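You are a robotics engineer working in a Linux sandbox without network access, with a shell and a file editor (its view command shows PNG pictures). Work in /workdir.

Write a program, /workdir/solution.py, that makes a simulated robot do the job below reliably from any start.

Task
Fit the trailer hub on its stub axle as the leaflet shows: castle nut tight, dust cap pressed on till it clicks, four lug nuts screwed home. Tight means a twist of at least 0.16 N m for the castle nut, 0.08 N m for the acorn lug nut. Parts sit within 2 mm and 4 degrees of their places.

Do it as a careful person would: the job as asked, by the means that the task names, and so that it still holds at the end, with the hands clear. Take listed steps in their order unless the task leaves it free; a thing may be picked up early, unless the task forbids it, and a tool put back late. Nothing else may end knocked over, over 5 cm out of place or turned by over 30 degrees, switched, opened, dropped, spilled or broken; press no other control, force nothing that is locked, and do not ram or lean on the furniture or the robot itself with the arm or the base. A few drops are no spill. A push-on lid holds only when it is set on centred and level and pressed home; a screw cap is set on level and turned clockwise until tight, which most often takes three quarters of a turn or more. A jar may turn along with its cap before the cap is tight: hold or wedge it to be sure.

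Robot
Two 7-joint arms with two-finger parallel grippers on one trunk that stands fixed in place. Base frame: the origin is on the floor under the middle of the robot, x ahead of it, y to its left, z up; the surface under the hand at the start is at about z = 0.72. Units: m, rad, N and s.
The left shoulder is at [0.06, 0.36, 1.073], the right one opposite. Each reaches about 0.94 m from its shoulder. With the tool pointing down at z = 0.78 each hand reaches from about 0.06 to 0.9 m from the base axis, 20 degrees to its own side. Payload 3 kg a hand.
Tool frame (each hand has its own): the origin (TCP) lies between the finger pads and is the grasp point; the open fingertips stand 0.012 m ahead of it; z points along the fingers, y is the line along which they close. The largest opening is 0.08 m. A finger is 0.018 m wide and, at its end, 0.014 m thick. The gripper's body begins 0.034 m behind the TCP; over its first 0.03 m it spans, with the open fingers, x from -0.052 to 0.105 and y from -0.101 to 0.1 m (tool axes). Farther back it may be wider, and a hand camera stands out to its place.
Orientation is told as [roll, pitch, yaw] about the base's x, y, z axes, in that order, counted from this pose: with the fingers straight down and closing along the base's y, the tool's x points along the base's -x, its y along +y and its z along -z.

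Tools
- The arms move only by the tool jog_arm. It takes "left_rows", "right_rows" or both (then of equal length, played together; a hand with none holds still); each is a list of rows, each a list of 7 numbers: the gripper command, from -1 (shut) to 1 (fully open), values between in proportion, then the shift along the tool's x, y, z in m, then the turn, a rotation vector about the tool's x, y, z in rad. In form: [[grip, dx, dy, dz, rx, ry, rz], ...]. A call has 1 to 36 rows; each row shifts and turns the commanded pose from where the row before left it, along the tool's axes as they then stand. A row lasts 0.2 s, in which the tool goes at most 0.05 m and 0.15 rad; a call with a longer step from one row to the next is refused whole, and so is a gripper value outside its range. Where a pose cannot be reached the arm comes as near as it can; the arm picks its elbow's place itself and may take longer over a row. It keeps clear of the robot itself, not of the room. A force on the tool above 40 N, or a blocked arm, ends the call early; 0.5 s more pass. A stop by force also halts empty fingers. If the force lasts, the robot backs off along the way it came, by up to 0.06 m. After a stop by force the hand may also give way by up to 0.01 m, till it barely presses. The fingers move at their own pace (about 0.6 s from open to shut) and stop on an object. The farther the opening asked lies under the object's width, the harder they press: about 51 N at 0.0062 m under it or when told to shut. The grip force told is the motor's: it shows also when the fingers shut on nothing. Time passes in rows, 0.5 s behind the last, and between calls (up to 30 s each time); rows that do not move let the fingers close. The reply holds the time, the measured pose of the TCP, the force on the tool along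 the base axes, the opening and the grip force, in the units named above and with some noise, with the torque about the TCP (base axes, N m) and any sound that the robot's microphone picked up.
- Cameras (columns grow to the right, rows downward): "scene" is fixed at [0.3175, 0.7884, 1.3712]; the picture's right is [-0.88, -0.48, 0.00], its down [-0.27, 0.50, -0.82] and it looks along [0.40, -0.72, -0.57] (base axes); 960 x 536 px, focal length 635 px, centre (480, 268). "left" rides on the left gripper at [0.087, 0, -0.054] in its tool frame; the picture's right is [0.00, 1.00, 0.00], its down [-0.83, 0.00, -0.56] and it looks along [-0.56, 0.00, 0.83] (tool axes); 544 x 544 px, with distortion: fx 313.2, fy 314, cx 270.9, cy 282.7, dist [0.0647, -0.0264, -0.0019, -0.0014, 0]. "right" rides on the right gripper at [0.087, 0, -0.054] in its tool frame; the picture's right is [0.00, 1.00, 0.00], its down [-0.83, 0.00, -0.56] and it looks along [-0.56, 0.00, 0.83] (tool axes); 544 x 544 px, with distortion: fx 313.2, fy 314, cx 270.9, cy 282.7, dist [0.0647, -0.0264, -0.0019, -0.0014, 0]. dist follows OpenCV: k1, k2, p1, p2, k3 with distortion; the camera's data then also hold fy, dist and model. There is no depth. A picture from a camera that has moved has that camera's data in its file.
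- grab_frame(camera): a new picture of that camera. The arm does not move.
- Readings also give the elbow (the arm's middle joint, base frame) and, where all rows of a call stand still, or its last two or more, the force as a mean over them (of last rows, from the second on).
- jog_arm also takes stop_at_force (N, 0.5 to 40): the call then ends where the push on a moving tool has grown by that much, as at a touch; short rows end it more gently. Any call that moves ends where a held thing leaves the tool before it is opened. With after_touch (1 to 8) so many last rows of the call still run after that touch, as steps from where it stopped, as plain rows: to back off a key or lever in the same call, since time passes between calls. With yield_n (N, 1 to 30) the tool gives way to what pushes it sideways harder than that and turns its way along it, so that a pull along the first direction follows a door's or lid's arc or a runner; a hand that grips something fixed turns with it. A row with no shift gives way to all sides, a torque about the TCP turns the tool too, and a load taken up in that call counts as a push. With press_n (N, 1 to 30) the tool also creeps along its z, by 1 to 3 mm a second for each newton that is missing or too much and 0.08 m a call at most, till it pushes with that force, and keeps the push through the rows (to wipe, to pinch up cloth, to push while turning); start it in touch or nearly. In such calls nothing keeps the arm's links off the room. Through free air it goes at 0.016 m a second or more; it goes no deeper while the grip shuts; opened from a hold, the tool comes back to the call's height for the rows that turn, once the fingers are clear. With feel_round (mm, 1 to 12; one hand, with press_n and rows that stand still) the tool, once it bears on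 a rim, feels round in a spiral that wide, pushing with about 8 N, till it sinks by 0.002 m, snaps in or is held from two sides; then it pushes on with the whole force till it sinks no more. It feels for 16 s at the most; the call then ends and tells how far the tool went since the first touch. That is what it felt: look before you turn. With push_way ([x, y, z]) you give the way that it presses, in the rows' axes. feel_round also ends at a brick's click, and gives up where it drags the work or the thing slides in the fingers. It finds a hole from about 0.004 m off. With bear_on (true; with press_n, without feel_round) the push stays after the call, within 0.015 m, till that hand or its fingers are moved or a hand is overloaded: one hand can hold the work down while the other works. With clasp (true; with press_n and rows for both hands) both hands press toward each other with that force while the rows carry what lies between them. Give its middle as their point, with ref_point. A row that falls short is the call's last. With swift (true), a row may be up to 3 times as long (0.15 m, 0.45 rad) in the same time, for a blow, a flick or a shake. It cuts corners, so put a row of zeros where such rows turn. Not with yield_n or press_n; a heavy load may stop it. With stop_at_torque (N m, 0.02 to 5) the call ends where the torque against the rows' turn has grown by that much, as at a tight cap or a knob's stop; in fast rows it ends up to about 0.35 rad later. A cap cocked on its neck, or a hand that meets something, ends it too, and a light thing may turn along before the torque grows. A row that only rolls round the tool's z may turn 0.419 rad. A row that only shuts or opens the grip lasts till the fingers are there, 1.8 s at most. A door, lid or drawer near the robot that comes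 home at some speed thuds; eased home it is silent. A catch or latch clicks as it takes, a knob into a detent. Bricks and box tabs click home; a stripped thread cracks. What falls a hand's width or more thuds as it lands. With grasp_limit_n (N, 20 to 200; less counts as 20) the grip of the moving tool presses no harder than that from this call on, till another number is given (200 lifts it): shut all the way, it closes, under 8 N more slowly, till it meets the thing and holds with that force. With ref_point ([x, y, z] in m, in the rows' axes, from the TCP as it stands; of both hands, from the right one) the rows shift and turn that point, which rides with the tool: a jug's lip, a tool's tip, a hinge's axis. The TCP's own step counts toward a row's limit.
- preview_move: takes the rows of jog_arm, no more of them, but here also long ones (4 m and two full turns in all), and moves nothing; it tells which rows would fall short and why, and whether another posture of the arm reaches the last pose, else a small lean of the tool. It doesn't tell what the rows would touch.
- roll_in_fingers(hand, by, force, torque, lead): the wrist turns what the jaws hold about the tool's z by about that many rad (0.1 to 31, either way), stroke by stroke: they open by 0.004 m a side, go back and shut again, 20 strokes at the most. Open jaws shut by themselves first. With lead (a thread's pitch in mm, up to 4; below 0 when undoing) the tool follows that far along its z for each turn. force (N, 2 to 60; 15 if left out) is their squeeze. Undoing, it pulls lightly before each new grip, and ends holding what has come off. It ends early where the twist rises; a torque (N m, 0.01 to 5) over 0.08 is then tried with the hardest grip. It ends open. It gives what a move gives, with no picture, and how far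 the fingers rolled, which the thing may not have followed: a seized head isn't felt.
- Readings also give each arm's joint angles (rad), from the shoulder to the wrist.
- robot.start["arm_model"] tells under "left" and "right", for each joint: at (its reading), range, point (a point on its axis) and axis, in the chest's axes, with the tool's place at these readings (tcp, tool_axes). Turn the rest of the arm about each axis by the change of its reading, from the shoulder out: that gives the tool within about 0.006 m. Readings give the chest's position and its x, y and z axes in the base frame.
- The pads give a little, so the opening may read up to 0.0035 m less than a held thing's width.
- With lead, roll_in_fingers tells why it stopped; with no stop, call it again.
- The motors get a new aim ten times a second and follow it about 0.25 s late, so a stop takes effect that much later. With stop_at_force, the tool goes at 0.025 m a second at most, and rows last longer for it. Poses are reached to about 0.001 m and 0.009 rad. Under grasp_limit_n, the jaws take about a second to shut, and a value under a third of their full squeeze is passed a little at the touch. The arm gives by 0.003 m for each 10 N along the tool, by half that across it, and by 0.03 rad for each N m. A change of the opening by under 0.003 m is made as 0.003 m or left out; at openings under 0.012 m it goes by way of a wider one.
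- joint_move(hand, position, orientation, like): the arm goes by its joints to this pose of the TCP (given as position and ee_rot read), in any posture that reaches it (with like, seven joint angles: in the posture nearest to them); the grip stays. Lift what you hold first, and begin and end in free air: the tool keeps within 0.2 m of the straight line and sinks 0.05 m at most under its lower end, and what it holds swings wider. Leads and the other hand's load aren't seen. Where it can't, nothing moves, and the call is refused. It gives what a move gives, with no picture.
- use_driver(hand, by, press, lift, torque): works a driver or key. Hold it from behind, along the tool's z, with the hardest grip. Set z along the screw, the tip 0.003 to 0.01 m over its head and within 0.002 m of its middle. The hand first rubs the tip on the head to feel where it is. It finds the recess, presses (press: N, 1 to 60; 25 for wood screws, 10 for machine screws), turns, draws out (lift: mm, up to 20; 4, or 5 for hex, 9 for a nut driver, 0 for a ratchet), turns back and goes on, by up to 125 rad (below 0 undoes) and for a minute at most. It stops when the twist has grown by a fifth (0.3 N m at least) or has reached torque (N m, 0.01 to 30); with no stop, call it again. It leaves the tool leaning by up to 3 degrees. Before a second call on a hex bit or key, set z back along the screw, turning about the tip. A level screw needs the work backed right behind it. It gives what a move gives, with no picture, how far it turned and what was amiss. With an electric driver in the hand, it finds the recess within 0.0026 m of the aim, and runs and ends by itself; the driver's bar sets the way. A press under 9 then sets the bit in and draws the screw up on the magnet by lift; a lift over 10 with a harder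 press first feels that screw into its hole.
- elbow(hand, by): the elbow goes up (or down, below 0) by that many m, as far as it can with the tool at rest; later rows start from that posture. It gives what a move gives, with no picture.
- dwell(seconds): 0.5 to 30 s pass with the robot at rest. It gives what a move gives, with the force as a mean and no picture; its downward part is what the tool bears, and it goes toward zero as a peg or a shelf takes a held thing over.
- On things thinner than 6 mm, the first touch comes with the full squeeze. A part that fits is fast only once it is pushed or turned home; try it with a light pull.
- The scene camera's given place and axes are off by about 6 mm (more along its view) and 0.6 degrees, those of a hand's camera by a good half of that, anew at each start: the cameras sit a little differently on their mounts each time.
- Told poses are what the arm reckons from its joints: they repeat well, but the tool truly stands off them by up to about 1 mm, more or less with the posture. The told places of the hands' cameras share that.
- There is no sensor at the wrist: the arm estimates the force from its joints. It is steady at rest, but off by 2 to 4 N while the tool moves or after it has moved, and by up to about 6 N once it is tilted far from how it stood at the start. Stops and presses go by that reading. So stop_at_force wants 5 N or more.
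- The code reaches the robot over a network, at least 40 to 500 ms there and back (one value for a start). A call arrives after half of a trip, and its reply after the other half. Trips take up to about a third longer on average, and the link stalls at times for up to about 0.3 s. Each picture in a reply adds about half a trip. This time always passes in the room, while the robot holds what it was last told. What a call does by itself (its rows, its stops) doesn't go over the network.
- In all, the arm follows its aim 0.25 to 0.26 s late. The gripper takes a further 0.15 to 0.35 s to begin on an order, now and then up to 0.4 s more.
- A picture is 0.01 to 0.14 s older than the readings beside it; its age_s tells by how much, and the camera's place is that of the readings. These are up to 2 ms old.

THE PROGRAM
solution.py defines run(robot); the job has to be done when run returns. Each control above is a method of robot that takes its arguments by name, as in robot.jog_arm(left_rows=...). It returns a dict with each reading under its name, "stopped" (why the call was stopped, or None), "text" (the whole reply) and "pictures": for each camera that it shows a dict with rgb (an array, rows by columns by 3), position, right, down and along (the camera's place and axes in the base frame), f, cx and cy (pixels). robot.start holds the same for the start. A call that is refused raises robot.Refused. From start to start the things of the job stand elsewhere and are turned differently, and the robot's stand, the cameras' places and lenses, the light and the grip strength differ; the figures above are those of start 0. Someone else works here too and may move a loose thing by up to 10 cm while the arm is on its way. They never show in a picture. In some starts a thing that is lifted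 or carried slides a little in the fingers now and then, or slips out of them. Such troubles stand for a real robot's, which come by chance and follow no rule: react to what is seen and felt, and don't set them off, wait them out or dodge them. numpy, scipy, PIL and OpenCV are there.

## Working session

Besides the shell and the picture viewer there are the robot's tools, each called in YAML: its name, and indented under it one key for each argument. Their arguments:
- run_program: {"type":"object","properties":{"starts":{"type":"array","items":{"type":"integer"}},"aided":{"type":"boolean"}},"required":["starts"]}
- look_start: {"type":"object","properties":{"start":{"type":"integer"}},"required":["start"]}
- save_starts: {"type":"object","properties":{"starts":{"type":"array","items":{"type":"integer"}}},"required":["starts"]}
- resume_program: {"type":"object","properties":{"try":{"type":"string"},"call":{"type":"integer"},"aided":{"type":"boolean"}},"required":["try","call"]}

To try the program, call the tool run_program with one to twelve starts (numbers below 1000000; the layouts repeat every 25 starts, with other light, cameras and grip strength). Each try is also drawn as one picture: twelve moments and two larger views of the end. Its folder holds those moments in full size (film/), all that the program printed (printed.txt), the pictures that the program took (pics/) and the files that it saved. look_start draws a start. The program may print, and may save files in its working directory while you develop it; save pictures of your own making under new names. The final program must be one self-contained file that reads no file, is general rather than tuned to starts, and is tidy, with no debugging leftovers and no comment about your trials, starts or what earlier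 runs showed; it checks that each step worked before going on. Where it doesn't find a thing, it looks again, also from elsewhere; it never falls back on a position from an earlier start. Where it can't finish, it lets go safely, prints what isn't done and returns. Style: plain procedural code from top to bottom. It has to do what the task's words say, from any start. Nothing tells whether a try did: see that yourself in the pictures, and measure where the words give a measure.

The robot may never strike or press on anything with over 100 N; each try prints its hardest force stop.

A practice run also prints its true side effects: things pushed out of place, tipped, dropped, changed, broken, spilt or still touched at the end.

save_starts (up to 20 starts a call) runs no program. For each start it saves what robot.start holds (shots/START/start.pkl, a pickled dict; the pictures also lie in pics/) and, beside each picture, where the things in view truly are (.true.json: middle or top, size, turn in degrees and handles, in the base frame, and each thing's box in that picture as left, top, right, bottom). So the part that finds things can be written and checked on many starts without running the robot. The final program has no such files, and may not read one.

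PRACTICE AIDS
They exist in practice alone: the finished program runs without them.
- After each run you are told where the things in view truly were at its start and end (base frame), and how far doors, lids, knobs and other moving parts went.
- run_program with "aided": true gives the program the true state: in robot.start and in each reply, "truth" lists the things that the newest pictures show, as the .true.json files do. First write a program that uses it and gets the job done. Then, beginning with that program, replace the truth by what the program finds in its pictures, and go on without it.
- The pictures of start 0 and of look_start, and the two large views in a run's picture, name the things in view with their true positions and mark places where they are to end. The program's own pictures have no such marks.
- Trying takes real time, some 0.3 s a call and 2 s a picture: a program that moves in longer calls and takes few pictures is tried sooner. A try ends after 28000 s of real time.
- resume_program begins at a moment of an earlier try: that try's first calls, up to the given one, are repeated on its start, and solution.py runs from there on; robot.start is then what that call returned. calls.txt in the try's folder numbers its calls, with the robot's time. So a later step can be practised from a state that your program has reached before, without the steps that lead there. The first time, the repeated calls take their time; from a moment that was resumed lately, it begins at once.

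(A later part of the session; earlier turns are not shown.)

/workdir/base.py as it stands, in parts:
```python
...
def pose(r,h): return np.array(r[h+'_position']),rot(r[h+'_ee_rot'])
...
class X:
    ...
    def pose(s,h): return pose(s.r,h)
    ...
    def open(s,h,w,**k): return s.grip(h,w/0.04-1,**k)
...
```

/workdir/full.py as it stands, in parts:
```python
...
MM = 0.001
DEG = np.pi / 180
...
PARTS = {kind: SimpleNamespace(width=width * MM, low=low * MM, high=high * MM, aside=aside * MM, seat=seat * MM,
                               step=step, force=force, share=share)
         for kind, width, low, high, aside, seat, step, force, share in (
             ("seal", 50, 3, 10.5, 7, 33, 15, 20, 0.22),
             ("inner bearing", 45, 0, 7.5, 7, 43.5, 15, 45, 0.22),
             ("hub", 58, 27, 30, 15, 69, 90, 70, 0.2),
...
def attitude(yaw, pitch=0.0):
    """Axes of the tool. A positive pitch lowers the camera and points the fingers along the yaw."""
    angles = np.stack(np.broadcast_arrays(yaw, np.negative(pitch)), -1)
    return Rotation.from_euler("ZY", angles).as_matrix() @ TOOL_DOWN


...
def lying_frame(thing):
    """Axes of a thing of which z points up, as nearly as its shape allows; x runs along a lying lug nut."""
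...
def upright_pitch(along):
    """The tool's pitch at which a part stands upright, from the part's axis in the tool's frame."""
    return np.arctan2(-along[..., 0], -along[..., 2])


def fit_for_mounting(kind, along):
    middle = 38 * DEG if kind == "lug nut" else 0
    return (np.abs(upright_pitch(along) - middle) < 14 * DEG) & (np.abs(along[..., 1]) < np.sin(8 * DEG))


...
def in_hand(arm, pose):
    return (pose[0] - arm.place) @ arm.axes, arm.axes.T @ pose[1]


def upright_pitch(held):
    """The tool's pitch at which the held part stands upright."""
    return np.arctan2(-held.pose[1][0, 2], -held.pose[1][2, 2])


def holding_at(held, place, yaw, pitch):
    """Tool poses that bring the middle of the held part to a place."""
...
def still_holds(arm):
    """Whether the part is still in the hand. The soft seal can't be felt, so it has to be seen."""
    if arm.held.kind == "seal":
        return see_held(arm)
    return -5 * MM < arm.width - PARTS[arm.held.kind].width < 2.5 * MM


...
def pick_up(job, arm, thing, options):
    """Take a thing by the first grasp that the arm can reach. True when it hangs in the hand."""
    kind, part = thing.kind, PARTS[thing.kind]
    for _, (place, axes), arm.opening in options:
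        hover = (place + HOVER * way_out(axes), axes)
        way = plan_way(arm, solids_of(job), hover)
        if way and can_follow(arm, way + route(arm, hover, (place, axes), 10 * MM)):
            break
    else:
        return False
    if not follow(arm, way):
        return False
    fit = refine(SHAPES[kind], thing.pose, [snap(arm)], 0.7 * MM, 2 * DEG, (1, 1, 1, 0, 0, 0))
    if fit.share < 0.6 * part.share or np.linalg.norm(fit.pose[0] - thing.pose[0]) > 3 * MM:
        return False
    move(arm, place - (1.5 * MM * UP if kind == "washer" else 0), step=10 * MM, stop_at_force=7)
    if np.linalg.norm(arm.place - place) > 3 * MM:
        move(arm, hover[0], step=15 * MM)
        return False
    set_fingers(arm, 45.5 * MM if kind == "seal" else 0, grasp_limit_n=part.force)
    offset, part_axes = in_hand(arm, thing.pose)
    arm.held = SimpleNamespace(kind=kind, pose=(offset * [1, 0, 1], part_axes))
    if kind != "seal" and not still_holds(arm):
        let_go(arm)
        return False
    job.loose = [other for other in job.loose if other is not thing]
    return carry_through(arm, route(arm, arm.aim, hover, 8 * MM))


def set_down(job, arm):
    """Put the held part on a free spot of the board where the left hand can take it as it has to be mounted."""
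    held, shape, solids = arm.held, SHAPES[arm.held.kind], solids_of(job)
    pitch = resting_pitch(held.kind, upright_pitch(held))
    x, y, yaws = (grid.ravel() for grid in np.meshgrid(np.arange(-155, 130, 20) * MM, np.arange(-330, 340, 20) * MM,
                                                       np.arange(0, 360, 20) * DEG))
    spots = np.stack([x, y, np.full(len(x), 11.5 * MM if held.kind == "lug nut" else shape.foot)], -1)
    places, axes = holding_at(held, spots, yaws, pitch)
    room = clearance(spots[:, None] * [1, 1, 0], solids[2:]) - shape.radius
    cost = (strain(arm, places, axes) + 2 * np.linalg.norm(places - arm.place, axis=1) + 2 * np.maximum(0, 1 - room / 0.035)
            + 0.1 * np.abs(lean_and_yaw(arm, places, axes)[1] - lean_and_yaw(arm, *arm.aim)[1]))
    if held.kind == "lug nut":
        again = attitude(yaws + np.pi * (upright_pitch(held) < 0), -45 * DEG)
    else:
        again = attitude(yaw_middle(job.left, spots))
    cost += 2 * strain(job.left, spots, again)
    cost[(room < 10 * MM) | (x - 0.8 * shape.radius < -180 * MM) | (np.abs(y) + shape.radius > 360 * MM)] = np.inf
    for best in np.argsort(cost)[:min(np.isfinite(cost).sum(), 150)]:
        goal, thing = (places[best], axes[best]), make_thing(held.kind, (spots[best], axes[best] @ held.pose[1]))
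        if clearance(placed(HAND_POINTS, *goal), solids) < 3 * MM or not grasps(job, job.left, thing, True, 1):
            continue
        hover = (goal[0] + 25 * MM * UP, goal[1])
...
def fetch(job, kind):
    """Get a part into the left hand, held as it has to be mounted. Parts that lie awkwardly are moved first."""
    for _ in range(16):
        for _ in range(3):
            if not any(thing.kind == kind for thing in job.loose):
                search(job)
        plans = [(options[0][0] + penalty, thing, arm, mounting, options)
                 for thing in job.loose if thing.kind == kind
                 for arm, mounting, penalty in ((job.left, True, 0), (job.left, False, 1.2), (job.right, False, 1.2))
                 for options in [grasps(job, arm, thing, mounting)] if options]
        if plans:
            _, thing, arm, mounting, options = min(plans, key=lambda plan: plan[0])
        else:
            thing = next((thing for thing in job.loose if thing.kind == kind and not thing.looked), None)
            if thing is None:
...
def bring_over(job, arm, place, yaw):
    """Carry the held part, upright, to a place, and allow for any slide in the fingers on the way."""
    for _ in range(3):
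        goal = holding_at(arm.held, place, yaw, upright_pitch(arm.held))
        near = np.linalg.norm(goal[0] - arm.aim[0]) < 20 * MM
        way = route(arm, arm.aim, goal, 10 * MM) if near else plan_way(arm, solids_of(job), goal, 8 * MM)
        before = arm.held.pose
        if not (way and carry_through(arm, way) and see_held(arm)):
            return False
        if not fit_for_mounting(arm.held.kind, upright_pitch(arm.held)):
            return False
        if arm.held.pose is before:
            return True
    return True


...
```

```bash
cd /workdir && python - <<'E'
def sub(f,a,b):
    s=open(f).read(); assert a in s,(f,a); open(f,'w').write(s.replace(a,b))
f='src/i_grasp.py'
sub(f,'''def upright_pitch(held):
    """The tool's pitch at which the held part stands upright."""
    return np.arctan2(-held.pose[1][0, 2], -held.pose[1][2, 2])


''','')
sub(f,'''    return -5 * MM < arm.width - PARTS[arm.held.kind].width < 2.5 * MM
''','''    return 0.75 * PARTS[arm.held.kind].width < arm.width < PARTS[arm.held.kind].width + 10 * MM
''')
sub(f,'''    for _, (place, axes), arm.opening in options:
        hover''','''    for grasp in options:
        (place, axes), arm.opening = grasp.pose, grasp.opening
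        hover''')
sub(f,'''    offset, part_axes = in_hand(arm, thing.pose)
    arm.held = SimpleNamespace(kind=kind, pose=(offset * [1, 0, 1], part_axes))
''','''    arm.held = SimpleNamespace(kind=kind, pose=(in_hand(arm, thing.pose)[0] * [1, 0, 1], grasp.gripped),
                               up=lying_frame(thing)[:, 2] @ thing.pose[1])
''')
sub(f,'''    pitch = resting_pitch(held.kind, upright_pitch(held))
''','''    pitch = np.clip(upright_pitch(held.pose[1] @ held.up), -52 * DEG, 25 * DEG)
''')
sub(f,'''        again = attitude(yaws + np.pi * (upright_pitch(held) < 0), -45 * DEG)
''','''        domes = axes @ held.pose[1][:, 2]
        again = attitude(np.arctan2(domes[:, 1], domes[:, 0]), -45 * DEG)
''')
sub(f,'plans = [(options[0][0] + penalty','plans = [(options[0].cost + penalty')
f='src/j_mount.py'
sub(f,'yaw, upright_pitch(arm.held))','yaw, upright_pitch(arm.held.pose[1][:, 2]))')
sub(f,'fit_for_mounting(arm.held.kind, upright_pitch(arm.held))','fit_for_mounting(arm.held.kind, arm.held.pose[1][:, 2])')
sub('src/k_lugs.py','upright_pitch(arm.held)','upright_pitch(arm.held.pose[1][:, 2])')
E
cat src/*.py > full.py; export OMP_NUM_THREADS=1 OPENBLAS_NUM_THREADS=1; python t16.py 0 & python t16.py 1; wait
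```

```text
1 s:M0.0 i:M0.0 h:M0.3 o:M0.1 w:R0.0 c:R0.4 d:R0.0 l:R0.1 l:L0.2 l:L0.1 l:R1.0 3s
0 s:M0.0 i:M0.0 h:M0.1 o:M0.0 w:M0.0 c:R0.0 d:R0.0 l:NONE(109,1,-85|0.8) l:R0.1 l:M0.6 l:R0.1 4s
3 s:M0.0 i:M0.0 h:M0.0 o:M0.0 w:M0.6 c:M0.0 d:M0.1 l:L0.2 l:R2.0(92,-243,-165|2.0) l:M0.6 l:R0.1 3s
2 s:M0.0 i:M0.0 h:M0.8 o:M0.0 w:M0.4 c:M0.4 d:R0.0 l:R1.2 l:M0.5 l:M0.7 l:R0.7 4s
5 s:M0.0 i:M0.0 h:M0.0 o:M0.0 w:M0.0 c:R2.8(130,-263,0|2.8) d:M0.0 l:R0.1 l:R0.1 l:L2.8(105,-156,139|2.8) l:L0.1 3s
7 s:M0.0 i:M0.0 h:M0.0 o:M0.0 w:M0.1 c:R0.6 d:R0.0 l:R0.2 l:L0.1 l:L0.3 l:R0.2 3s
4 s:M0.0 i:M0.0 h:M0.0 o:M0.0 w:M0.0 c:R0.7 d:M0.2 l:L0.1 l:L2.4(47,-120,-79|0.8) l:M0.7 l:M0.4 4s
9 s:M0.0 i:M0.0 h:M0.0 o:M0.1 w:R0.0 c:M0.0 d:R0.0 l:R0.3 l:R0.1 l:R0.2 l:R0.3 3s
6 s:M0.0 i:M0.0 h:M0.0 o:M0.0 w:M0.0 c:R0.3 d:M0.3 l:NONE(132,27,34|2.6) l:L0.2 l:L1.3 l:R0.1 4s
11 s:M0.0 i:M0.0 h:M0.0 o:M0.1 w:R0.0 c:R0.0 d:M0.0 l:R0.1 l:R0.2 l:R0.2 l:R1.5(130,-192,17|1.5) 3s
8 s:M0.0 i:M0.0 h:M0.0 o:M0.0 w:M0.0 c:R1.9(130,-280,0|1.9) d:M0.0 l:R1.4 l:R1.0 l:M1.3 l:L1.0 3s
13 s:M0.0 i:M0.0 h:M0.0 o:M0.0 w:M0.1 c:R0.4 d:R0.0 l:NONE(106,-49,17|2.5) l:R0.1 l:R0.8 l:R0.2 3s
10 s:M0.0 i:M0.0 h:M0.0 o:M0.0 w:M0.4 c:R0.0 d:R0.1 l:M0.8 l:R0.1 l:R1.6(129,-205,-167|1.6) l:R0.6 3s
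15 s:M0.0 i:M0.0 h:M0.6 o:M0.0 w:M0.1 c:R0.7 d:M0.0 l:M0.5 l:R0.1 l:M1.0 l:R0.2 3s
12 s:M0.0 i:M0.0 h:M0.1 o:M0.0 w:M0.1 c:R0.2 d:R0.0 l:R0.1 l:R0.1 l:L0.1 l:R0.1 3s
17 s:M0.0 i:M0.0 h:M0.1 o:M0.0 w:M0.0 c:R0.2 d:M0.0 l:R0.1 l:R1.4 l:R0.8 l:NONE(115,34,-116|0.9) 4s
14 s:M0.0 i:M0.0 h:M0.0 o:M0.1 w:R0.0 c:R0.1 d:R0.2 l:L0.5 l:R0.2 l:R0.1 l:L0.2 3s
19 s:M0.0 i:M0.0 h:M0.0 o:M0.0 w:M0.1 c:M0.4 d:R0.1 l:R0.2 l:L0.1 l:L0.1 l:R1.3 4s
16 s:M0.0 i:M0.0 h:M0.0 o:M0.0 w:M0.1 c:R0.1 d:M0.0 l:L0.1 l:R0.1 l:L3.2(131,131,-140|2.9) l:R0.3 5s
21 s:M0.0 i:M0.0 h:M0.0 o:M0.0 w:M0.1 c:R0.3 d:R0.0 l:L1.7(129,88,67|1.7) l:R0.5 l:M0.4 l:R0.2 3s
18 s:M0.0 i:M0.0 h:M0.0 o:M0.1 w:R0.0 c:R0.0 d:M0.1 l:R2.5(132,-178,-30|2.5) l:L0.1 l:R2.2(109,-109,138|1.4) l:L0.1 4s
23 s:M0.0 i:M0.0 h:M0.0 o:M0.0 w:M0.0 c:R0.1 d:M0.1 l:R0.5 l:R0.1 l:R1.1 l:L0.3 4s
20 s:M0.0 i:M0.0 h:M0.0 o:M0.0 w:M0.1 c:M0.2 d:R0.0 l:R0.3 l:R0.2 l:R2.2(120,-162,-171|2.2) l:R0.1 3s
22 s:M0.0 i:M0.1 h:M0.0 o:M0.0 w:M0.1 c:R0.6 d:M0.0 l:R0.2 l:R0.4 l:R0.1 l:R0.3 3s
24 s:M0.0 i:M0.0 h:M0.0 o:M0.0 w:M0.1 c:R0.2 d:M0.3 l:R0.1 l:R1.4 l:NONE(95,-16,-5|1.2) l:M0.5 4s
```

```bash
cd /workdir && ls && wc -l src/*.py && cat src/a_head.py src/b_motion.py src/c_plan.py
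```

```text
__pycache__
base.py
corr30.pkl
dev.py
ds.py
exp
full.py
geo.py
lay.py
mk.sh
mont.py
pics
recal.pkl
runs
sheet.py
shots
solution.py
src
start0
t1.py
t10.py
t11.py
t12.py
t13.py
t14.py
t15.py
t16.py
t2.py
t3.py
t4.py
t5.py
t6.py
t7.py
t8.py
t9.py
t_a.txt
tune.py
v
   59 src/a_head.py
  121 src/b_motion.py
  104 src/c_plan.py
  144 src/d_camera.py
   71 src/e_shapes.py
  102 src/f_fit.py
  120 src/g_find.py
   96 src/h_things.py
  239 src/i_grasp.py
  136 src/j_mount.py
  148 src/k_lugs.py
   43 src/l_run.py
 1383 total
"""Fit the trailer hub on its stub axle, in the order of the leaflet.

All places are in the board's frame: its origin is the point of the board's top under the axle, its
axes are those of the robot's base. A pose is a pair of a place and a matrix of axes.
"""
from types import SimpleNamespace

import cv2
import numpy as np
from scipy.optimize import least_squares
from scipy.spatial import ConvexHull
from scipy.spatial.transform import Rotation

MM = 0.001
DEG = np.pi / 180
UP = np.array([0.0, 0.0, 1.0])

# The robot.
TOOL_DOWN = np.diag([-1.0, 1.0, -1.0])
SHOULDER = {"left": np.array([0.06, 0.36, 1.073]), "right": np.array([0.06, -0.36, 1.073])}
PARKING = {"left": np.array([0.45, 0.5, 1.05]), "right": np.array([0.45, -0.5, 1.05])}
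YAW_MIDDLE = {"left": -45 * DEG, "right": 45 * DEG}
UPPER_ARM, FOREARM, WRIST_OFFSET, HAND_LENGTH = 0.3266, 0.3928, 0.088, 0.207
CAMERA_PLACE = np.array([87, 0, -54]) * MM
CAMERA_AXIS = np.array([-0.5631, 0.0, 0.8264])
FINGERTIP = 12.2 * MM
FULL_OPENING = 80 * MM

# The fixture.
BOARD_HEIGHT = 0.732
PLATE_HOLES = np.array([[x, y, 9] for x in (-55, 55) for y in (-70, 70)]) * MM
PEGS = {"seal": (-105, 165), "inner bearing": (-105, 245), "outer bearing": (-105, -165), "washer": (-105, -245)}
# Upright solids in mm: middle x and y, half length and width, radius of the corners, top.
FIXTURE = np.array([[0, 0, 2000, 2000, 0, -12],      # table
                    [-10, 0, 170, 365, 0, 0],        # board
                    [152.5, 0, 7.5, 365, 0, 16],     # rail
                    [0, 0, 70, 85, 0, 9],            # axle plate
                    [0, 0, 0, 0, 22, 36],            # shoulder of the axle
                    [0, 0, 0, 0, 12.5, 126],         # spindle
                    [-105, 165, 0, 0, 21, 13], [-105, 245, 0, 0, 18, 16],
                    [-105, -165, 0, 0, 18, 16], [-105, -245, 0, 0, 15, 13]]) * MM
# The room that loose parts may take up: any part, and the small ones.
ANY_PART = np.array([[0, 0, 200, 420, 0, 80]]) * MM
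LITTER = np.array([[0, 0, 2000, 2000, 0, 22]]) * MM

# The parts. In mm: the width between the fingers, the least and most height of the grip over the middle, how far
# aside of the pads the middle may be, and its height once fitted. Then the steps in degrees at which the fingers meet
# it squarely, the grip's force, and the share of its outline that has to show in pictures.
PARTS = {kind: SimpleNamespace(width=width * MM, low=low * MM, high=high * MM, aside=aside * MM, seat=seat * MM,
                               step=step, force=force, share=share)
         for kind, width, low, high, aside, seat, step, force, share in (
             ("seal", 50, 3, 10.5, 7, 33, 15, 20, 0.22),
             ("inner bearing", 45, 0, 7.5, 7, 43.5, 15, 45, 0.22),
             ("hub", 58, 27, 30, 15, 69, 90, 70, 0.2),
             ("outer bearing", 45, 10, 13, 7, 103, 15, 30, 0.22),
             ("washer", 38, 8.3, 11.5, 7, 111.5, 15, 20, 0.22),
             ("castle nut", 30, 6, 12, 11, 121, 60, 40, 0.15),
             ("dust cap", 57, 5, 12.5, 9, 118, 15, 20, 0.2),
             ("lug nut", 21, 2.5, 10, 7.5, 77.5, 90, 40, 0.15))}


# ---------------------------------------------------------------- poses and motion

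def turn(vector):
    return Rotation.from_rotvec(vector).as_matrix()


def unit(vector):
    return vector / np.maximum(np.linalg.norm(vector, axis=-1, keepdims=True), 1e-12)


def heading(angle):
    return np.array([np.cos(angle), np.sin(angle), 0.0])


def wrapped(angle, period=2 * np.pi):
    return (angle + period / 2) % period - period / 2


def attitude(yaw, pitch=0.0):
    """Axes of the tool. A positive pitch lowers the camera and points the fingers along the yaw."""
    angles = np.stack(np.broadcast_arrays(yaw, np.negative(pitch)), -1)
    return Rotation.from_euler("ZY", angles).as_matrix() @ TOOL_DOWN


def yaw_middle(arm, place):
    out = place - arm.shoulder
    return YAW_MIDDLE[arm.name] + np.arctan2(out[..., 1], out[..., 0])


def lean_and_yaw(arm, place, axes):
    """Split tool axes into a lean from the vertical and a yaw that lies in the wrist's range."""
    hinge = np.cross(-UP, axes[..., 2])
    lean = unit(hinge) * np.arccos(np.clip(-axes[..., 2:, 2], -1, 1))
    level = turn(-lean) @ axes @ TOOL_DOWN
    middle = yaw_middle(arm, place)
    return lean, middle + wrapped(np.arctan2(level[..., 1, 0], level[..., 0, 0]) - middle)


def route(arm, start, goal, step=40 * MM, angle=0.14):
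    """Poses on the straight way from one pose to another, one for each row."""
    lean0, yaw0 = lean_and_yaw(arm, *start)
    lean1, yaw1 = lean_and_yaw(arm, *goal)
    swing = np.linalg.norm(lean1 - lean0) + abs(yaw1 - yaw0)
    count = max(1, int(np.ceil(max(np.linalg.norm(goal[0] - start[0]) / step, swing / angle))))
    shares = np.arange(1, count + 1)[:, None] / count
    axes = turn(lean0 + (lean1 - lean0) * shares) @ attitude(yaw0 + (yaw1 - yaw0) * shares[:, 0])
    return list(zip(start[0] + (goal[0] - start[0]) * shares, axes))


def take_reading(arm, reply):
    arm.place = np.array(reply[arm.name + "_position"]) - arm.origin
    arm.axes = Rotation.from_euler("xyz", reply[arm.name + "_ee_rot"]).as_matrix() @ TOOL_DOWN
    arm.force = np.array(reply[arm.name + "_force"])
    arm.width = reply[arm.name + "_width"]
    arm.text = reply["text"]
    arm.stopped = reply["stopped"]


def make_arm(robot, name):
    arm = SimpleNamespace(robot=robot, name=name, opening=FULL_OPENING, held=None, mount=np.zeros(6),
                          origin=np.zeros(3), shoulder=SHOULDER[name])
    take_reading(arm, robot.start)
    arm.aim = (arm.place, arm.axes)
    return arm


def set_origin(arm, origin):
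    """Tell the arm where the board's frame lies by its own reckoning."""
    change = origin - arm.origin
    arm.origin, arm.shoulder, arm.place = origin, arm.shoulder - change, arm.place - change
    arm.aim = (arm.aim[0] - change, arm.aim[1])


def rows_along(start, poses, openings):
    rows = []
    for (place, axes), opening in zip(poses, openings):
        offset = start[1].T @ (place - start[0])
        swing = Rotation.from_matrix(start[1].T @ axes).as_rotvec()
        rows.append([float(np.clip(2 * opening / FULL_OPENING - 1, -1, 1)), *offset.tolist(), *swing.tolist()])
        start = (place, axes)
    return rows


def follow(arm, poses, openings=None, **options):
    """Run the tool through the poses. True when it got to the last one."""
    openings = openings or [arm.opening] * len(poses)
    for first in range(0, len(poses), 36):
        batch = poses[first:first + 36]
        rows = rows_along(arm.aim, batch, openings[first:first + 36])
        take_reading(arm, arm.robot.jog_arm(**{arm.name + "_rows": rows}, **options))
        arm.opening = openings[first + len(batch) - 1]
        if arm.stopped or "out of reach" in arm.text:
            arm.aim = (arm.place, arm.axes)
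            return False
        arm.aim = batch[-1]
    return True


def can_follow(arm, poses):
    """Ask the robot whether the arm gets through the poses, without moving it."""
    poses = poses[::-max(2, len(poses) // 30 + 1)][::-1]
    try:
        reply = arm.robot.preview_move(**{arm.name + "_rows": rows_along(arm.aim, poses, [arm.opening] * len(poses))})
    except arm.robot.Refused:
        return False
    return "would fall short" not in reply["text"]


def move(arm, place, axes=None, step=40 * MM, angle=0.14, **options):
    goal = (np.array(place, float), arm.aim[1] if axes is None else axes)
    return follow(arm, route(arm, arm.aim, goal, step, angle), **options)


def shift(arm, offset, **options):
    return move(arm, arm.aim[0] + offset, **options)


def set_fingers(arm, opening, **options):
    return follow(arm, [arm.aim], [opening], **options)


# ---------------------------------------------------------------- reach and room

def strain(arm, places, axes):
    """How awkward tool poses are for the arm: 0 when easy, infinite beyond its reach or its wrist's range."""
    pointing = axes[..., 2]
    out = places - HAND_LENGTH * pointing - arm.shoulder
    wrist = out - WRIST_OFFSET * unit(out - np.sum(out * pointing, -1, keepdims=True) * pointing)
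    distance = np.linalg.norm(wrist, axis=-1)
    spare = UPPER_ARM + FOREARM - distance
    corner = np.arccos(np.clip((distance ** 2 + FOREARM ** 2 - UPPER_ARM ** 2) / (2 * distance * FOREARM), -1, 1))
    slope = (np.arcsin(wrist[..., 2] / distance) - corner - 12 * DEG)[..., None]
    forearm = unit(wrist * [1, 1, 0]) * np.cos(slope) + UP * np.sin(slope)
    bend = np.arccos(np.clip(np.sum(forearm * pointing, -1), -1, 1))
    twist = np.abs(lean_and_yaw(arm, places, axes)[1] - yaw_middle(arm, places))
    cost = (np.maximum(0, 1 - spare / (30 * MM)) + np.maximum(0, 1 - bend / (25 * DEG))
            + np.maximum(0, twist / (30 * DEG) - 4))
    return np.where((spare > 5 * MM) & (twist < 152 * DEG), cost, np.inf)


def block(x, y, z, spacing):
    """Points on the surface of a block that is given by its spans in mm."""
    ticks = [np.linspace(low, high, int((high - low) / spacing) + 2) for low, high in (x, y, z)]
    grid = np.stack(np.meshgrid(*ticks), -1).reshape(-1, 3)
    return grid[((grid == grid.min(0)) | (grid == grid.max(0))).any(1)] * MM


FINGER_BLOCKS = [block((-9, 9), (0, 14), (-7, 12.2), 7), block((-10, 10), (8, 20), (-15, -8), 13),
                 block((-10.5, 10.5), (11, 26), (-34, -21), 16)]
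HAND_POINTS = np.concatenate([block((-20, 20), (-101, 101), (-50, -34), 17),       # palm
                              block((-32, 32), (-101, 101), (-95, -60), 36),
                              block((-55, -40), (-18, 18), (-70, -45), 26),        # plug
                              block((72, 108), (-18, 18), (-80, -45), 19),         # camera
                              block((-45, 60), (-45, 45), (-240, -110), 46)])      # wrist


def finger_points(opening):
    """Points of both fingers, for one opening or for many."""
    finger = np.concatenate(FINGER_BLOCKS) + np.multiply.outer(opening, [[0, 0.5, 0]])
    return np.concatenate([finger, finger * [1, -1, 1]], -2)


def placed(points, places, axes):
    """Points of a thing's own frame, for one pose of it or for many."""
    return places[..., None, :] + points @ np.swapaxes(axes, -1, -2)


def clearance(points, solids):
    """How far the nearest of the points keeps from the solids and the leaflet; negative inside them."""
    x, y, z = np.moveaxis(points, -1, 0)
    least = np.maximum(np.maximum(180 * MM + 0.35 * z - x, np.abs(y) - 0.3), z - 0.26)
    for middle_x, middle_y, half_x, half_y, radius, top in solids:
        out_x, out_y = np.abs(x - middle_x) - half_x, np.abs(y - middle_y) - half_y
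        beside = (np.hypot(np.maximum(out_x, 0), np.maximum(out_y, 0))
                  + np.minimum(np.maximum(out_x, out_y), 0) - radius)
        gap = np.hypot(np.maximum(beside, 0), np.maximum(z - top, 0)) + np.minimum(np.maximum(beside, z - top), 0)
        least = np.minimum(least, gap)
    return least.min(-1)


def solids_of(job, without=None):
    """Everything that a hand has to keep clear of."""
    return np.concatenate([FIXTURE, job.unknown] + [thing.solids for thing in job.loose + job.fitted
                                                    if thing is not without])


def plan_way(arm, solids, goal, margin=12 * MM):
    """The lowest free way to a pose: up, across and down. None when there is none."""
    body = np.concatenate([HAND_POINTS, finger_points(max(arm.width, arm.opening))]
                          + ([] if arm.held is None else [placed(SHAPES[arm.held.kind].shell, *arm.held.pose)]))
    solids = np.concatenate([solids, LITTER])
    step = 40 * MM if arm.held is None else 30 * MM
    start = arm.aim
    middle = (start[0] + goal[0]) / 2
    for drawn_in in (0, 80 * MM):
        for height in np.arange(max(start[0][2], goal[0][2]), 0.42, 12 * MM):
            stops = [(np.append(place[:2], height), axes) for place, axes in (start, goal)]
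            if drawn_in:
                via = route(arm, *stops)
                stops.insert(1, (np.append(middle[:2] - [drawn_in, 0], height), via[len(via) // 2][1]))
            across = [pose for leg in zip(stops, stops[1:]) for pose in route(arm, *leg, step)]
            places, axes = (np.array(column) for column in zip(*across))
            if clearance(placed(body, places, axes), solids).min() < margin:
                continue
            if not np.isfinite(strain(arm, places[len(places) // 4:], axes[len(places) // 4:])).all():
                break
            rise = route(arm, start, stops[0], step) if height > start[0][2] + MM else []
            sink = route(arm, stops[-1], goal, step) if height > goal[0][2] + MM else []
            return rise + across + sink
    return None


def travel(arm, solids, goal, **options):
    way = plan_way(arm, solids, goal, **options)
    return way is not None and can_follow(arm, way) and follow(arm, way)


def park(job, arm):
    """Take a hand out of the way."""
    goal = (PARKING[arm.name] - arm.origin, attitude(0.0))
    if np.linalg.norm(arm.place - goal[0]) > 20 * MM and not travel(arm, solids_of(job), goal):
        move(arm, np.append(arm.aim[0][:2], max(arm.aim[0][2], 0.25)))
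        move(arm, *goal)
```

```bash
cd /workdir && cat src/d_camera.py src/e_shapes.py src/f_fit.py
```

```text
# ---------------------------------------------------------------- cameras

def straightened(picture):
    """A picture of a hand's camera with its lens's distortion taken out."""
    lens = np.array([[picture["f"], 0, picture["cx"]], [0, picture["fy"], picture["cy"]], [0, 0, 1]])
    rgb, bend = np.ascontiguousarray(picture["rgb"]), np.array(picture["dist"], float)
    maps = cv2.initUndistortRectifyMap(lens, bend, None, lens, rgb.shape[1::-1], cv2.CV_32FC1)
    filled = cv2.remap(np.ones(rgb.shape[:2], np.uint8), *maps, cv2.INTER_NEAREST)
    return dict(picture, rgb=cv2.remap(rgb, *maps, cv2.INTER_CUBIC), lens=lens, filled=filled)


def make_view(picture, mount, origin):
    """A picture with its camera's pose, corrected by the error of the mount (a shift and a turn)."""
    told = Rotation.from_matrix(np.array([picture["right"], picture["down"], picture["along"]]).T).as_matrix()
    return SimpleNamespace(picture=picture, rgb=picture["rgb"], matrix=told @ turn(mount[3:]) @ picture["lens"].T,
                           place=np.array(picture["position"]) + told @ mount[:3] - origin)


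def project(view, points):
    """Pixel columns and rows of points; those behind the camera land far outside the picture."""
    rays = (points - view.place) @ view.matrix
    return rays[..., :2] / np.maximum(rays[..., 2:], 1e-4)


def flat_map(view, image, corner, size, cell):
    """An image of the view laid onto a level plane: rows run along x, columns along y."""
    steps = np.stack(np.meshgrid(np.arange(size[0]), np.arange(size[1]), [0], indexing="ij"), -1)[:, :, 0]
    pixels = project(view, corner + steps * cell).astype(np.float32)
    return cv2.remap(image, pixels[..., 0], pixels[..., 1], cv2.INTER_LINEAR)


def snap(arm):
    picture = straightened(arm.robot.grab_frame(camera=arm.name)["pictures"][arm.name])
    view = make_view(picture, arm.mount, arm.origin)
    add_edges(view, arm.place, arm.axes, arm.width)
    return view


def look_at(job, arm, target, distance, count, earlier=(), subject=None):
    """Pictures of a place from sides that differ as much as the arm and the things around allow."""
    park(job, job.right if arm is job.left else job.left)
    solids = solids_of(job)
    yaws, pitches, ranges = (grid.ravel() for grid in np.meshgrid(
        np.arange(-180, 180, 20) * DEG, np.array([-30, -15, 0, 15]) * DEG, distance * np.array([1, 1.25, 1.6])))
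    axes = attitude(yaws, pitches)
    sights = axes @ CAMERA_AXIS
    places = target - axes @ CAMERA_PLACE - ranges[:, None] * sights
    cost = 0.3 * strain(arm, places, axes) + 1.2 * (ranges / distance - 1)
    body = np.concatenate([HAND_POINTS, finger_points(FULL_OPENING)])
    cost[clearance(placed(body, places, axes), solids) < 15 * MM] = np.inf
    rays = target - sights[:, None] * np.arange(25, 160, 8)[:, None] * MM
    cost += np.clip(1 - clearance(rays, solids_of(job, subject)) / (10 * MM), 0, 1)
    views = []
    while len(views) < count and np.isfinite(cost).any():
        others = np.array([unit(target - view.place) for view in [*earlier, *views]]).reshape(-1, 3)
        apart = np.arccos(np.clip(sights @ others.T, -1, 1)).min(1, initial=45 * DEG)
        swing = np.abs(lean_and_yaw(arm, places, axes)[1] - lean_and_yaw(arm, *arm.aim)[1])
        best = np.argmin(cost + 0.12 * swing - 1.6 * apart + 0.3 * np.abs(sights[:, 2] + 0.85))
        cost[best] = np.inf
        arm.opening = FULL_OPENING
        if travel(arm, solids, (places[best], axes[best])):
            views.append(snap(arm))
    return views


def find_plate(pictures):
    """Where the blue axle plate lies in the base frame, with wood all round it; None if it doesn't show."""
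    corner, size, cell = np.array([0.35, -0.6, BOARD_HEIGHT + 9 * MM]), (200, 300), 4 * MM
    plate, wood = np.zeros(size), np.zeros(size)
    for picture in pictures:
        view = make_view(picture, np.zeros(6), np.zeros(3))
        red, _, blue = np.moveaxis(flat_map(view, view.rgb, corner, size, cell).astype(np.float32), -1, 0)
        plate += blue > 1.25 * red + 5
        wood += red > 1.15 * blue + 5
    plate, wood = (votes / np.maximum(plate + wood, 1) for votes in (plate, wood))
    inside = cv2.blur(plate, (43, 35))
    around = (cv2.blur(wood, (55, 47)) * 55 * 47 - cv2.blur(wood, (43, 35)) * 43 * 35) / (55 * 47 - 43 * 35)
    row, column = np.unravel_index(np.argmax(inside * around), size)
    if inside[row, column] * around[row, column] < 0.4:
        return None
    return corner + [row * cell, column * cell, -9 * MM]


def find_holes(view, search):
    """Pixel places of those holes of the axle plate that show clearly, by their numbers."""
    cell = 0.25 * MM
    half = int(search / cell) + 32
    radius = np.hypot(*np.mgrid[-32:33, -32:33]) * cell
    inner, outer = radius < 4 * MM, (radius > 6 * MM) & (radius < 8 * MM)
    found = {}
    for number, hole in enumerate(PLATE_HOLES):
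        corner = hole - [half * cell, half * cell, 0]
        patch = flat_map(view, view.rgb, corner, (2 * half + 1,) * 2, cell).astype(np.float32)
        blue = cv2.GaussianBlur(np.maximum(patch[..., 2] - 0.5 * patch[..., 0], 0), (0, 0), 1.5)
        ring = cv2.erode(blue, outer.astype(np.uint8)) - cv2.filter2D(blue, -1, inner / inner.sum())
        row, column = np.unravel_index(ring[32:-32, 32:-32].argmax(), (2 * half - 63,) * 2)
        near = blue[row:row + 65, column:column + 65]
        plate, dark = np.median(near[outer]), np.median(near[inner])
        weight = np.clip((plate - near) / max(plate - dark, 1) * 3 - 1, 0, 1) * (radius < 6.5 * MM)
        size = np.sqrt(weight.sum() / np.pi) * cell
        if ring[row + 32, column + 32] > 8 and dark < 0.6 * plate and 4.2 * MM < size < 5.8 * MM:
            middle = (np.mgrid[:65, :65] * weight).sum((1, 2)) / weight.sum() + [row, column]
            found[number] = project(view, corner + np.append(middle * cell, 0))
    return found


def solve_mount(sightings, origin):
    """The camera's mount error and the board's origin that explain the sightings of the holes best."""
    def misfit(values):
        mount, place = values[:6], np.append(values[6:], BOARD_HEIGHT)
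        errors = [project(make_view(picture, mount, place), PLATE_HOLES[list(holes)]) - list(holes.values())
                  for picture, holes in sightings if holes]
        return np.concatenate([np.concatenate(errors).ravel() / 0.3, mount[:3] / (4 * MM), mount[3:] / (0.4 * DEG)])

    fit = least_squares(misfit, np.r_[np.zeros(6), origin[:2]], loss="soft_l1", f_scale=2, x_scale=MM)
    return fit.x[:6], np.append(fit.x[6:], BOARD_HEIGHT), 0.3 * np.median(np.abs(fit.fun[:-6]))


def calibrate(job, arm):
    """Learn from the holes of the axle plate how the hand's camera sits and where the axle stands.

    Gives the views that it took, or none where it doesn't succeed.
    """
    views = []
    for count, distance in ((6, 0.28), (3, 0.34), (3, 0.25)):
        views += look_at(job, arm, 30 * MM * UP, distance, count, views)
        origin = find_plate([view.picture for view in views])
        if origin is None:
            continue
        set_origin(arm, origin)
        for search in (18 * MM, 3 * MM):
            sightings = [(view.picture, find_holes(make_view(view.picture, arm.mount, arm.origin), search))
                         for view in views]
            seen, error = sum(len(holes) for _, holes in sightings), np.inf
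            if seen >= 6:
                arm.mount, origin, error = solve_mount(sightings, arm.origin)
                set_origin(arm, origin)
        if seen >= 16 and error < 0.5:
            for view in views:
                vars(view).update(vars(make_view(view.picture, arm.mount, arm.origin)))
            return views
    return []


# ---------------------------------------------------------------- shapes of the parts

def loft(profile, middle=(0, 0), spin=0.0, squash=1.0, count=36):
    """Rings of points for a profile of (radius, height) or (radius, height, sides) in mm.

    The profile runs outward along the bottom, up the outside and back down the bore.
    """
    angles = np.arange(count) * 2 * np.pi / count
    rings = []
    for radius, height, *sides in profile:
        radii = radius / np.cos(wrapped(angles - np.pi / 2, 2 * np.pi / sides[0])) if sides else radius
        rings.append(np.stack([middle[0] + radii * np.cos(angles), middle[1] + squash * radii * np.sin(angles),
                               np.full(count, height)], -1))
    return np.array(rings) @ turn([0, 0, spin * DEG]).T * MM


def make_shape(lofts):
    """Edges and a voxel model of a solid. Each edge keeps the normals of the two faces that meet in it."""
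    corners = np.concatenate([rings.reshape(-1, 3) for rings in lofts])
    radius = np.linalg.norm(corners, axis=1).max()
    cell = max(0.4 * MM, radius / 70)
    half = int(radius / cell) + 2
    voxels = np.zeros((2 * half,) * 3, np.uint8)
    edges = []
    for rings in lofts:
        ahead, above = np.roll(rings, -1, 1), np.roll(rings, -1, 0)
        normals = unit(np.cross(np.roll(ahead, -1, 0) - rings, above - ahead))
        for ends, others, level in ((ahead, np.roll(normals, 1, 0), True), (above, np.roll(normals, 1, 1), False)):
            agreement = np.sum(normals * others, -1)
            sharp = (agreement < 0.93) | ((agreement > 0.99999) & level)
            edges.append(np.dstack([rings, ends, normals, others, sharp]).reshape(-1, 13))
        for layer, height in enumerate((np.arange(2 * half) - half + 0.5) * cell):
            cuts = [low + (high - low) * (height - low[0, 2]) / (high[0, 2] - low[0, 2])
                    for low, high in zip(rings, above) if (low[0, 2] < height) != (high[0, 2] < height)]
            outlines = [np.int32(16 * (cut[:, :2] / cell + half - 0.5)) for cut in cuts]
            voxels[layer] |= cv2.fillPoly(np.zeros_like(voxels[layer]), outlines, 1, shift=4) if cuts else 0
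    edges = np.concatenate(edges)
    lengths = np.linalg.norm(edges[:, 3:6] - edges[:, :3], axis=1)
    pieces = np.ceil(lengths / (radius / 7)).astype(int) * (lengths > 0.2 * MM)
    shares = np.concatenate([(np.arange(count) + 0.5) / count for count in pieces if count])[:, None]
    edges, lengths = np.repeat(edges, pieces, 0), np.repeat(lengths / np.maximum(pieces, 1), pieces)
    along = edges[:, 3:6] - edges[:, :3]
    points, normals = edges[:, :3] + along * shares, np.array([edges[:, 6:9], edges[:, 9:12]])
    hull = corners[ConvexHull(corners).vertices]
    return SimpleNamespace(points=points, steps=unit(along) * lengths[:, None], sharp=edges[:, 12] > 0,
                           normals=normals, offsets=np.sum(normals * points, -1), voxels=voxels, cell=cell,
                           hull=hull, shell=hull[::len(hull) // 60 + 1], radius=radius, foot=-hull[:, 2].min())


# Each shape stands as it is fitted, with its middle at the origin.
CONE = [(13.3, -7), (20, -7), (20, -6.3), (22.5, -6.3), (22.5, -5.2), (19.7, 5.2), (19.7, 6), (17, 6), (17, 7),
        (13.3, 7)]
SHAPES = {
    "seal": make_shape([loft([(15.7, -3), (20, -3), (25, -3), (25, 3), (20, 3), (15.7, 3)])]),
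    "inner bearing": make_shape([loft(CONE)]),
    "outer bearing": make_shape([loft([(radius, -height) for radius, height in CONE[::-1]])]),
    "washer": make_shape([loft([(9.8, -1.5), (19, -1.5), (19, 1.5), (9.8, 1.5)])]),
    "hub": make_shape([loft([(26, -38), (30.3, -38), (30.3, -13.5), (29, -5.5), (29, 30), (25.5, 30), (26, 37.5),
                             (23, 37.5), (20.3, 26.5), (16.5, 26.5), (16.5, -20), (26, -20)])]
                      + [loft([(1, -13.5), (65.6, -13.5), (65.6, -5.5), (1, -5.5)], spin=spin, squash=0.5, count=72)
                         for spin in (45, 135)]
                      + [loft([(0, -5.5), (6, -5.5), (6, 11.5), (0, 11.5)], (50.8, 0), spin, count=18)
                         for spin in (45, 135, 225, 315)]),
    "castle nut": make_shape([loft([(9.6, -7.5), (15, -7.5, 6), (15, 3.2, 6), (14.4, 3.2), (14.4, 7.5), (9.6, 7.5)])]),
    "dust cap": make_shape([loft([(26.5, -17.5), (29, -17.5), (29, -16.2), (28, -16.2), (28, 11.6), (23, 16.8),
                                  (0, 16.8), (0, 15), (22, 15), (26.5, 10)])]),
    "lug nut": make_shape([loft([(6.9, -14), (7.5, -14), (10.5, -9.5), (10.5, -9.5, 6), (10.5, 7.5, 6), (10.4, 7.5),
                                 (9.9, 9.5), (8.4, 11.3), (6.1, 12.8), (3.2, 13.7), (0, 14), (0, 6), (6.9, 6)])]),
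}


# ---------------------------------------------------------------- fitting shapes to pictures

BLURS = (0.8, 1.7, 3.4)
CHANCE_SHARE = 0.1


def add_edges(view, place, axes, width):
    """Give a view its thin edges, each with a strength and a direction, and the mask of what can be seen."""
    brightness = float(np.median(view.rgb[136:408, 136:408].max(2)))
    image = np.sqrt((cv2.GaussianBlur(view.rgb.astype(np.float32), (0, 0), 0.9) + 8) / (brightness + 8))
    view.light = image.max(2) ** 2
    slope_x, slope_y = (cv2.Sobel(image, cv2.CV_32F, *order, scale=1 / 8) for order in ((1, 0), (0, 1)))
    xx, yy, xy = ((a * b).mean(2) for a, b in ((slope_x, slope_x), (slope_y, slope_y), (slope_x, slope_y)))
    view.direction = 0.5 * np.arctan2(2 * xy, xx - yy)
    slope = np.sqrt(np.hypot(xx - yy, 2 * xy))
    rows, columns = np.indices(slope.shape, dtype=np.float32)
    sides = [cv2.remap(slope, columns + way * np.cos(view.direction), rows + way * np.sin(view.direction),
                       cv2.INTER_LINEAR, borderMode=cv2.BORDER_REPLICATE) for way in (-1, 1)]
    view.strength = (slope >= np.maximum(*sides)) * slope ** 2 / (slope ** 2 + 0.014 ** 2)
    view.open = cv2.erode(view.picture["filled"], np.ones((9, 9), np.uint8))
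    view.open[-20:] = 0
    for points in FINGER_BLOCKS:
        for side in (1, -1):
            hide(view, placed((points + [0, width / 2, 0]) * [1, side, 1], place, axes))


def hide(view, points):
    """Leave out of a view what lies within the outline of the points."""
    cv2.fillConvexPoly(view.open, cv2.convexHull(np.int32(project(view, points).clip(-2000, 2000))), 0)
    view.fields = {}


def edge_field(view, level):
    """The edges, blurred, as harmonics of their direction; a clear straight edge gives about 1000."""
    if level not in view.fields:
        field = np.dstack([view.strength * view.open * wave(order * view.direction)
                           for order in (2, 4) for wave in (np.cos, np.sin)])
        view.fields[level] = np.int16(cv2.GaussianBlur(field, (0, 0), BLURS[level]) * 2507 * BLURS[level])
    return view.fields[level]


def outline(shape, pose, view, most):
    """Points of the shape that show as edges in the view, their lengths in pixels and their harmonics."""
    eye = (view.place - pose[0]) @ pose[1]
    facing = shape.normals @ eye > shape.offsets
    chosen = np.flatnonzero(facing.any(0) & (shape.sharp | ~facing.all(0)))
    stride = len(chosen) // most + 1
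    chosen = chosen[::stride]
    lifted = shape.points[chosen] + 1.5 * shape.cell * unit(shape.normals[:, chosen].sum(0))
    march = lifted[:, None] + unit(eye - lifted)[:, None] * (shape.radius * np.linspace(0.1, 1.3, 16) ** 2)[:, None]
    cells = np.clip(march / shape.cell + len(shape.voxels) / 2, 0, len(shape.voxels) - 1).astype(int)
    chosen = chosen[~shape.voxels[cells[..., 2], cells[..., 1], cells[..., 0]].any(1)]
    points = shape.points[chosen]
    pixels, ends = project(view, placed(np.array([points, points + shape.steps[chosen]]), *pose))
    step = (ends - pixels).clip(-50, 50)
    across = np.arctan2(step[:, 0], -step[:, 1])
    harmonics = np.stack([wave(order * across) for order in (2, 4) for wave in (np.cos, np.sin)], -1)
    return points, np.float32(stride * np.linalg.norm(step, axis=1)), np.float32(harmonics)


def support(shape, pose, views, level, places, axes, most=1000):
    """For many poses near one: how many pixels of the shape's outline lie on edges, and how many can be seen.

    Edges that all run one way count for little: they belong to the board or the rail.
    """
    found, whole = np.zeros(len(places)), np.ones(len(places))
    for view in views:
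        points, lengths, harmonics = outline(shape, pose, view, most)
        rays = (np.float32(view.matrix.T @ axes) @ np.float32(points.T)
                + np.float32((places - view.place) @ view.matrix)[..., None])
        pixels = [rays[:, 0] / np.maximum(rays[:, 2], 1e-4), rays[:, 1] / np.maximum(rays[:, 2], 1e-4)]
        far = np.linalg.norm(view.place - pose[0]) > 6 * shape.radius + 0.13
        values = cv2.remap(edge_field(view, max(level - far, 0)), *pixels, cv2.INTER_LINEAR)
        on_edges = np.clip(np.einsum("pnk,nk->pn", np.float32(values), harmonics) / 2000, -0.3, 1) * lengths
        found += on_edges.sum(1) - 0.8 * np.linalg.norm(on_edges @ harmonics[:, :2], axis=1)
        whole += cv2.remap(view.open, *pixels, cv2.INTER_NEAREST) @ lengths
    return found, whole


def refine(shape, pose, views, reach, swing, levels=(2, 2, 1, 1, 1, 0, 0, 0, 0), frame=np.eye(3)):
    """Move a pose onto the edges, by about reach along the frame's axes and about swing round them."""
    chance = np.random.default_rng(0)
    spread = np.diag(np.r_[np.broadcast_to(reach, 3), np.broadcast_to(swing, 3)])
    mean, scatter, best = np.zeros(6), np.eye(6), pose

    def poses_of(steps):
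        change = steps @ spread
        return pose[0] + change[..., :3] @ frame.T, turn(change[..., 3:] @ frame.T) @ pose[1]

    for level in levels:
        draws = chance.standard_normal((60, 6)) @ np.linalg.cholesky(scatter).T
        steps = mean + np.concatenate([draws, -draws])
        found, whole = support(shape, best, views, level, *poses_of(steps))
        merit = (found - CHANCE_SHARE * whole) / whole.mean() - 0.002 * np.sum(steps ** 2, 1)
        elite = steps[np.argsort(-merit)[:12]]
        scatter = 0.75 * (elite - mean).T @ (elite - mean) / len(elite) + 0.12 * scatter
        mean = elite.mean(0)
        best = poses_of(mean)
    (found,), (whole,) = support(shape, best, views, levels[-1], best[0][None], best[1][None])
    return SimpleNamespace(pose=best, share=found / whole, score=found - CHANCE_SHARE * whole)
```

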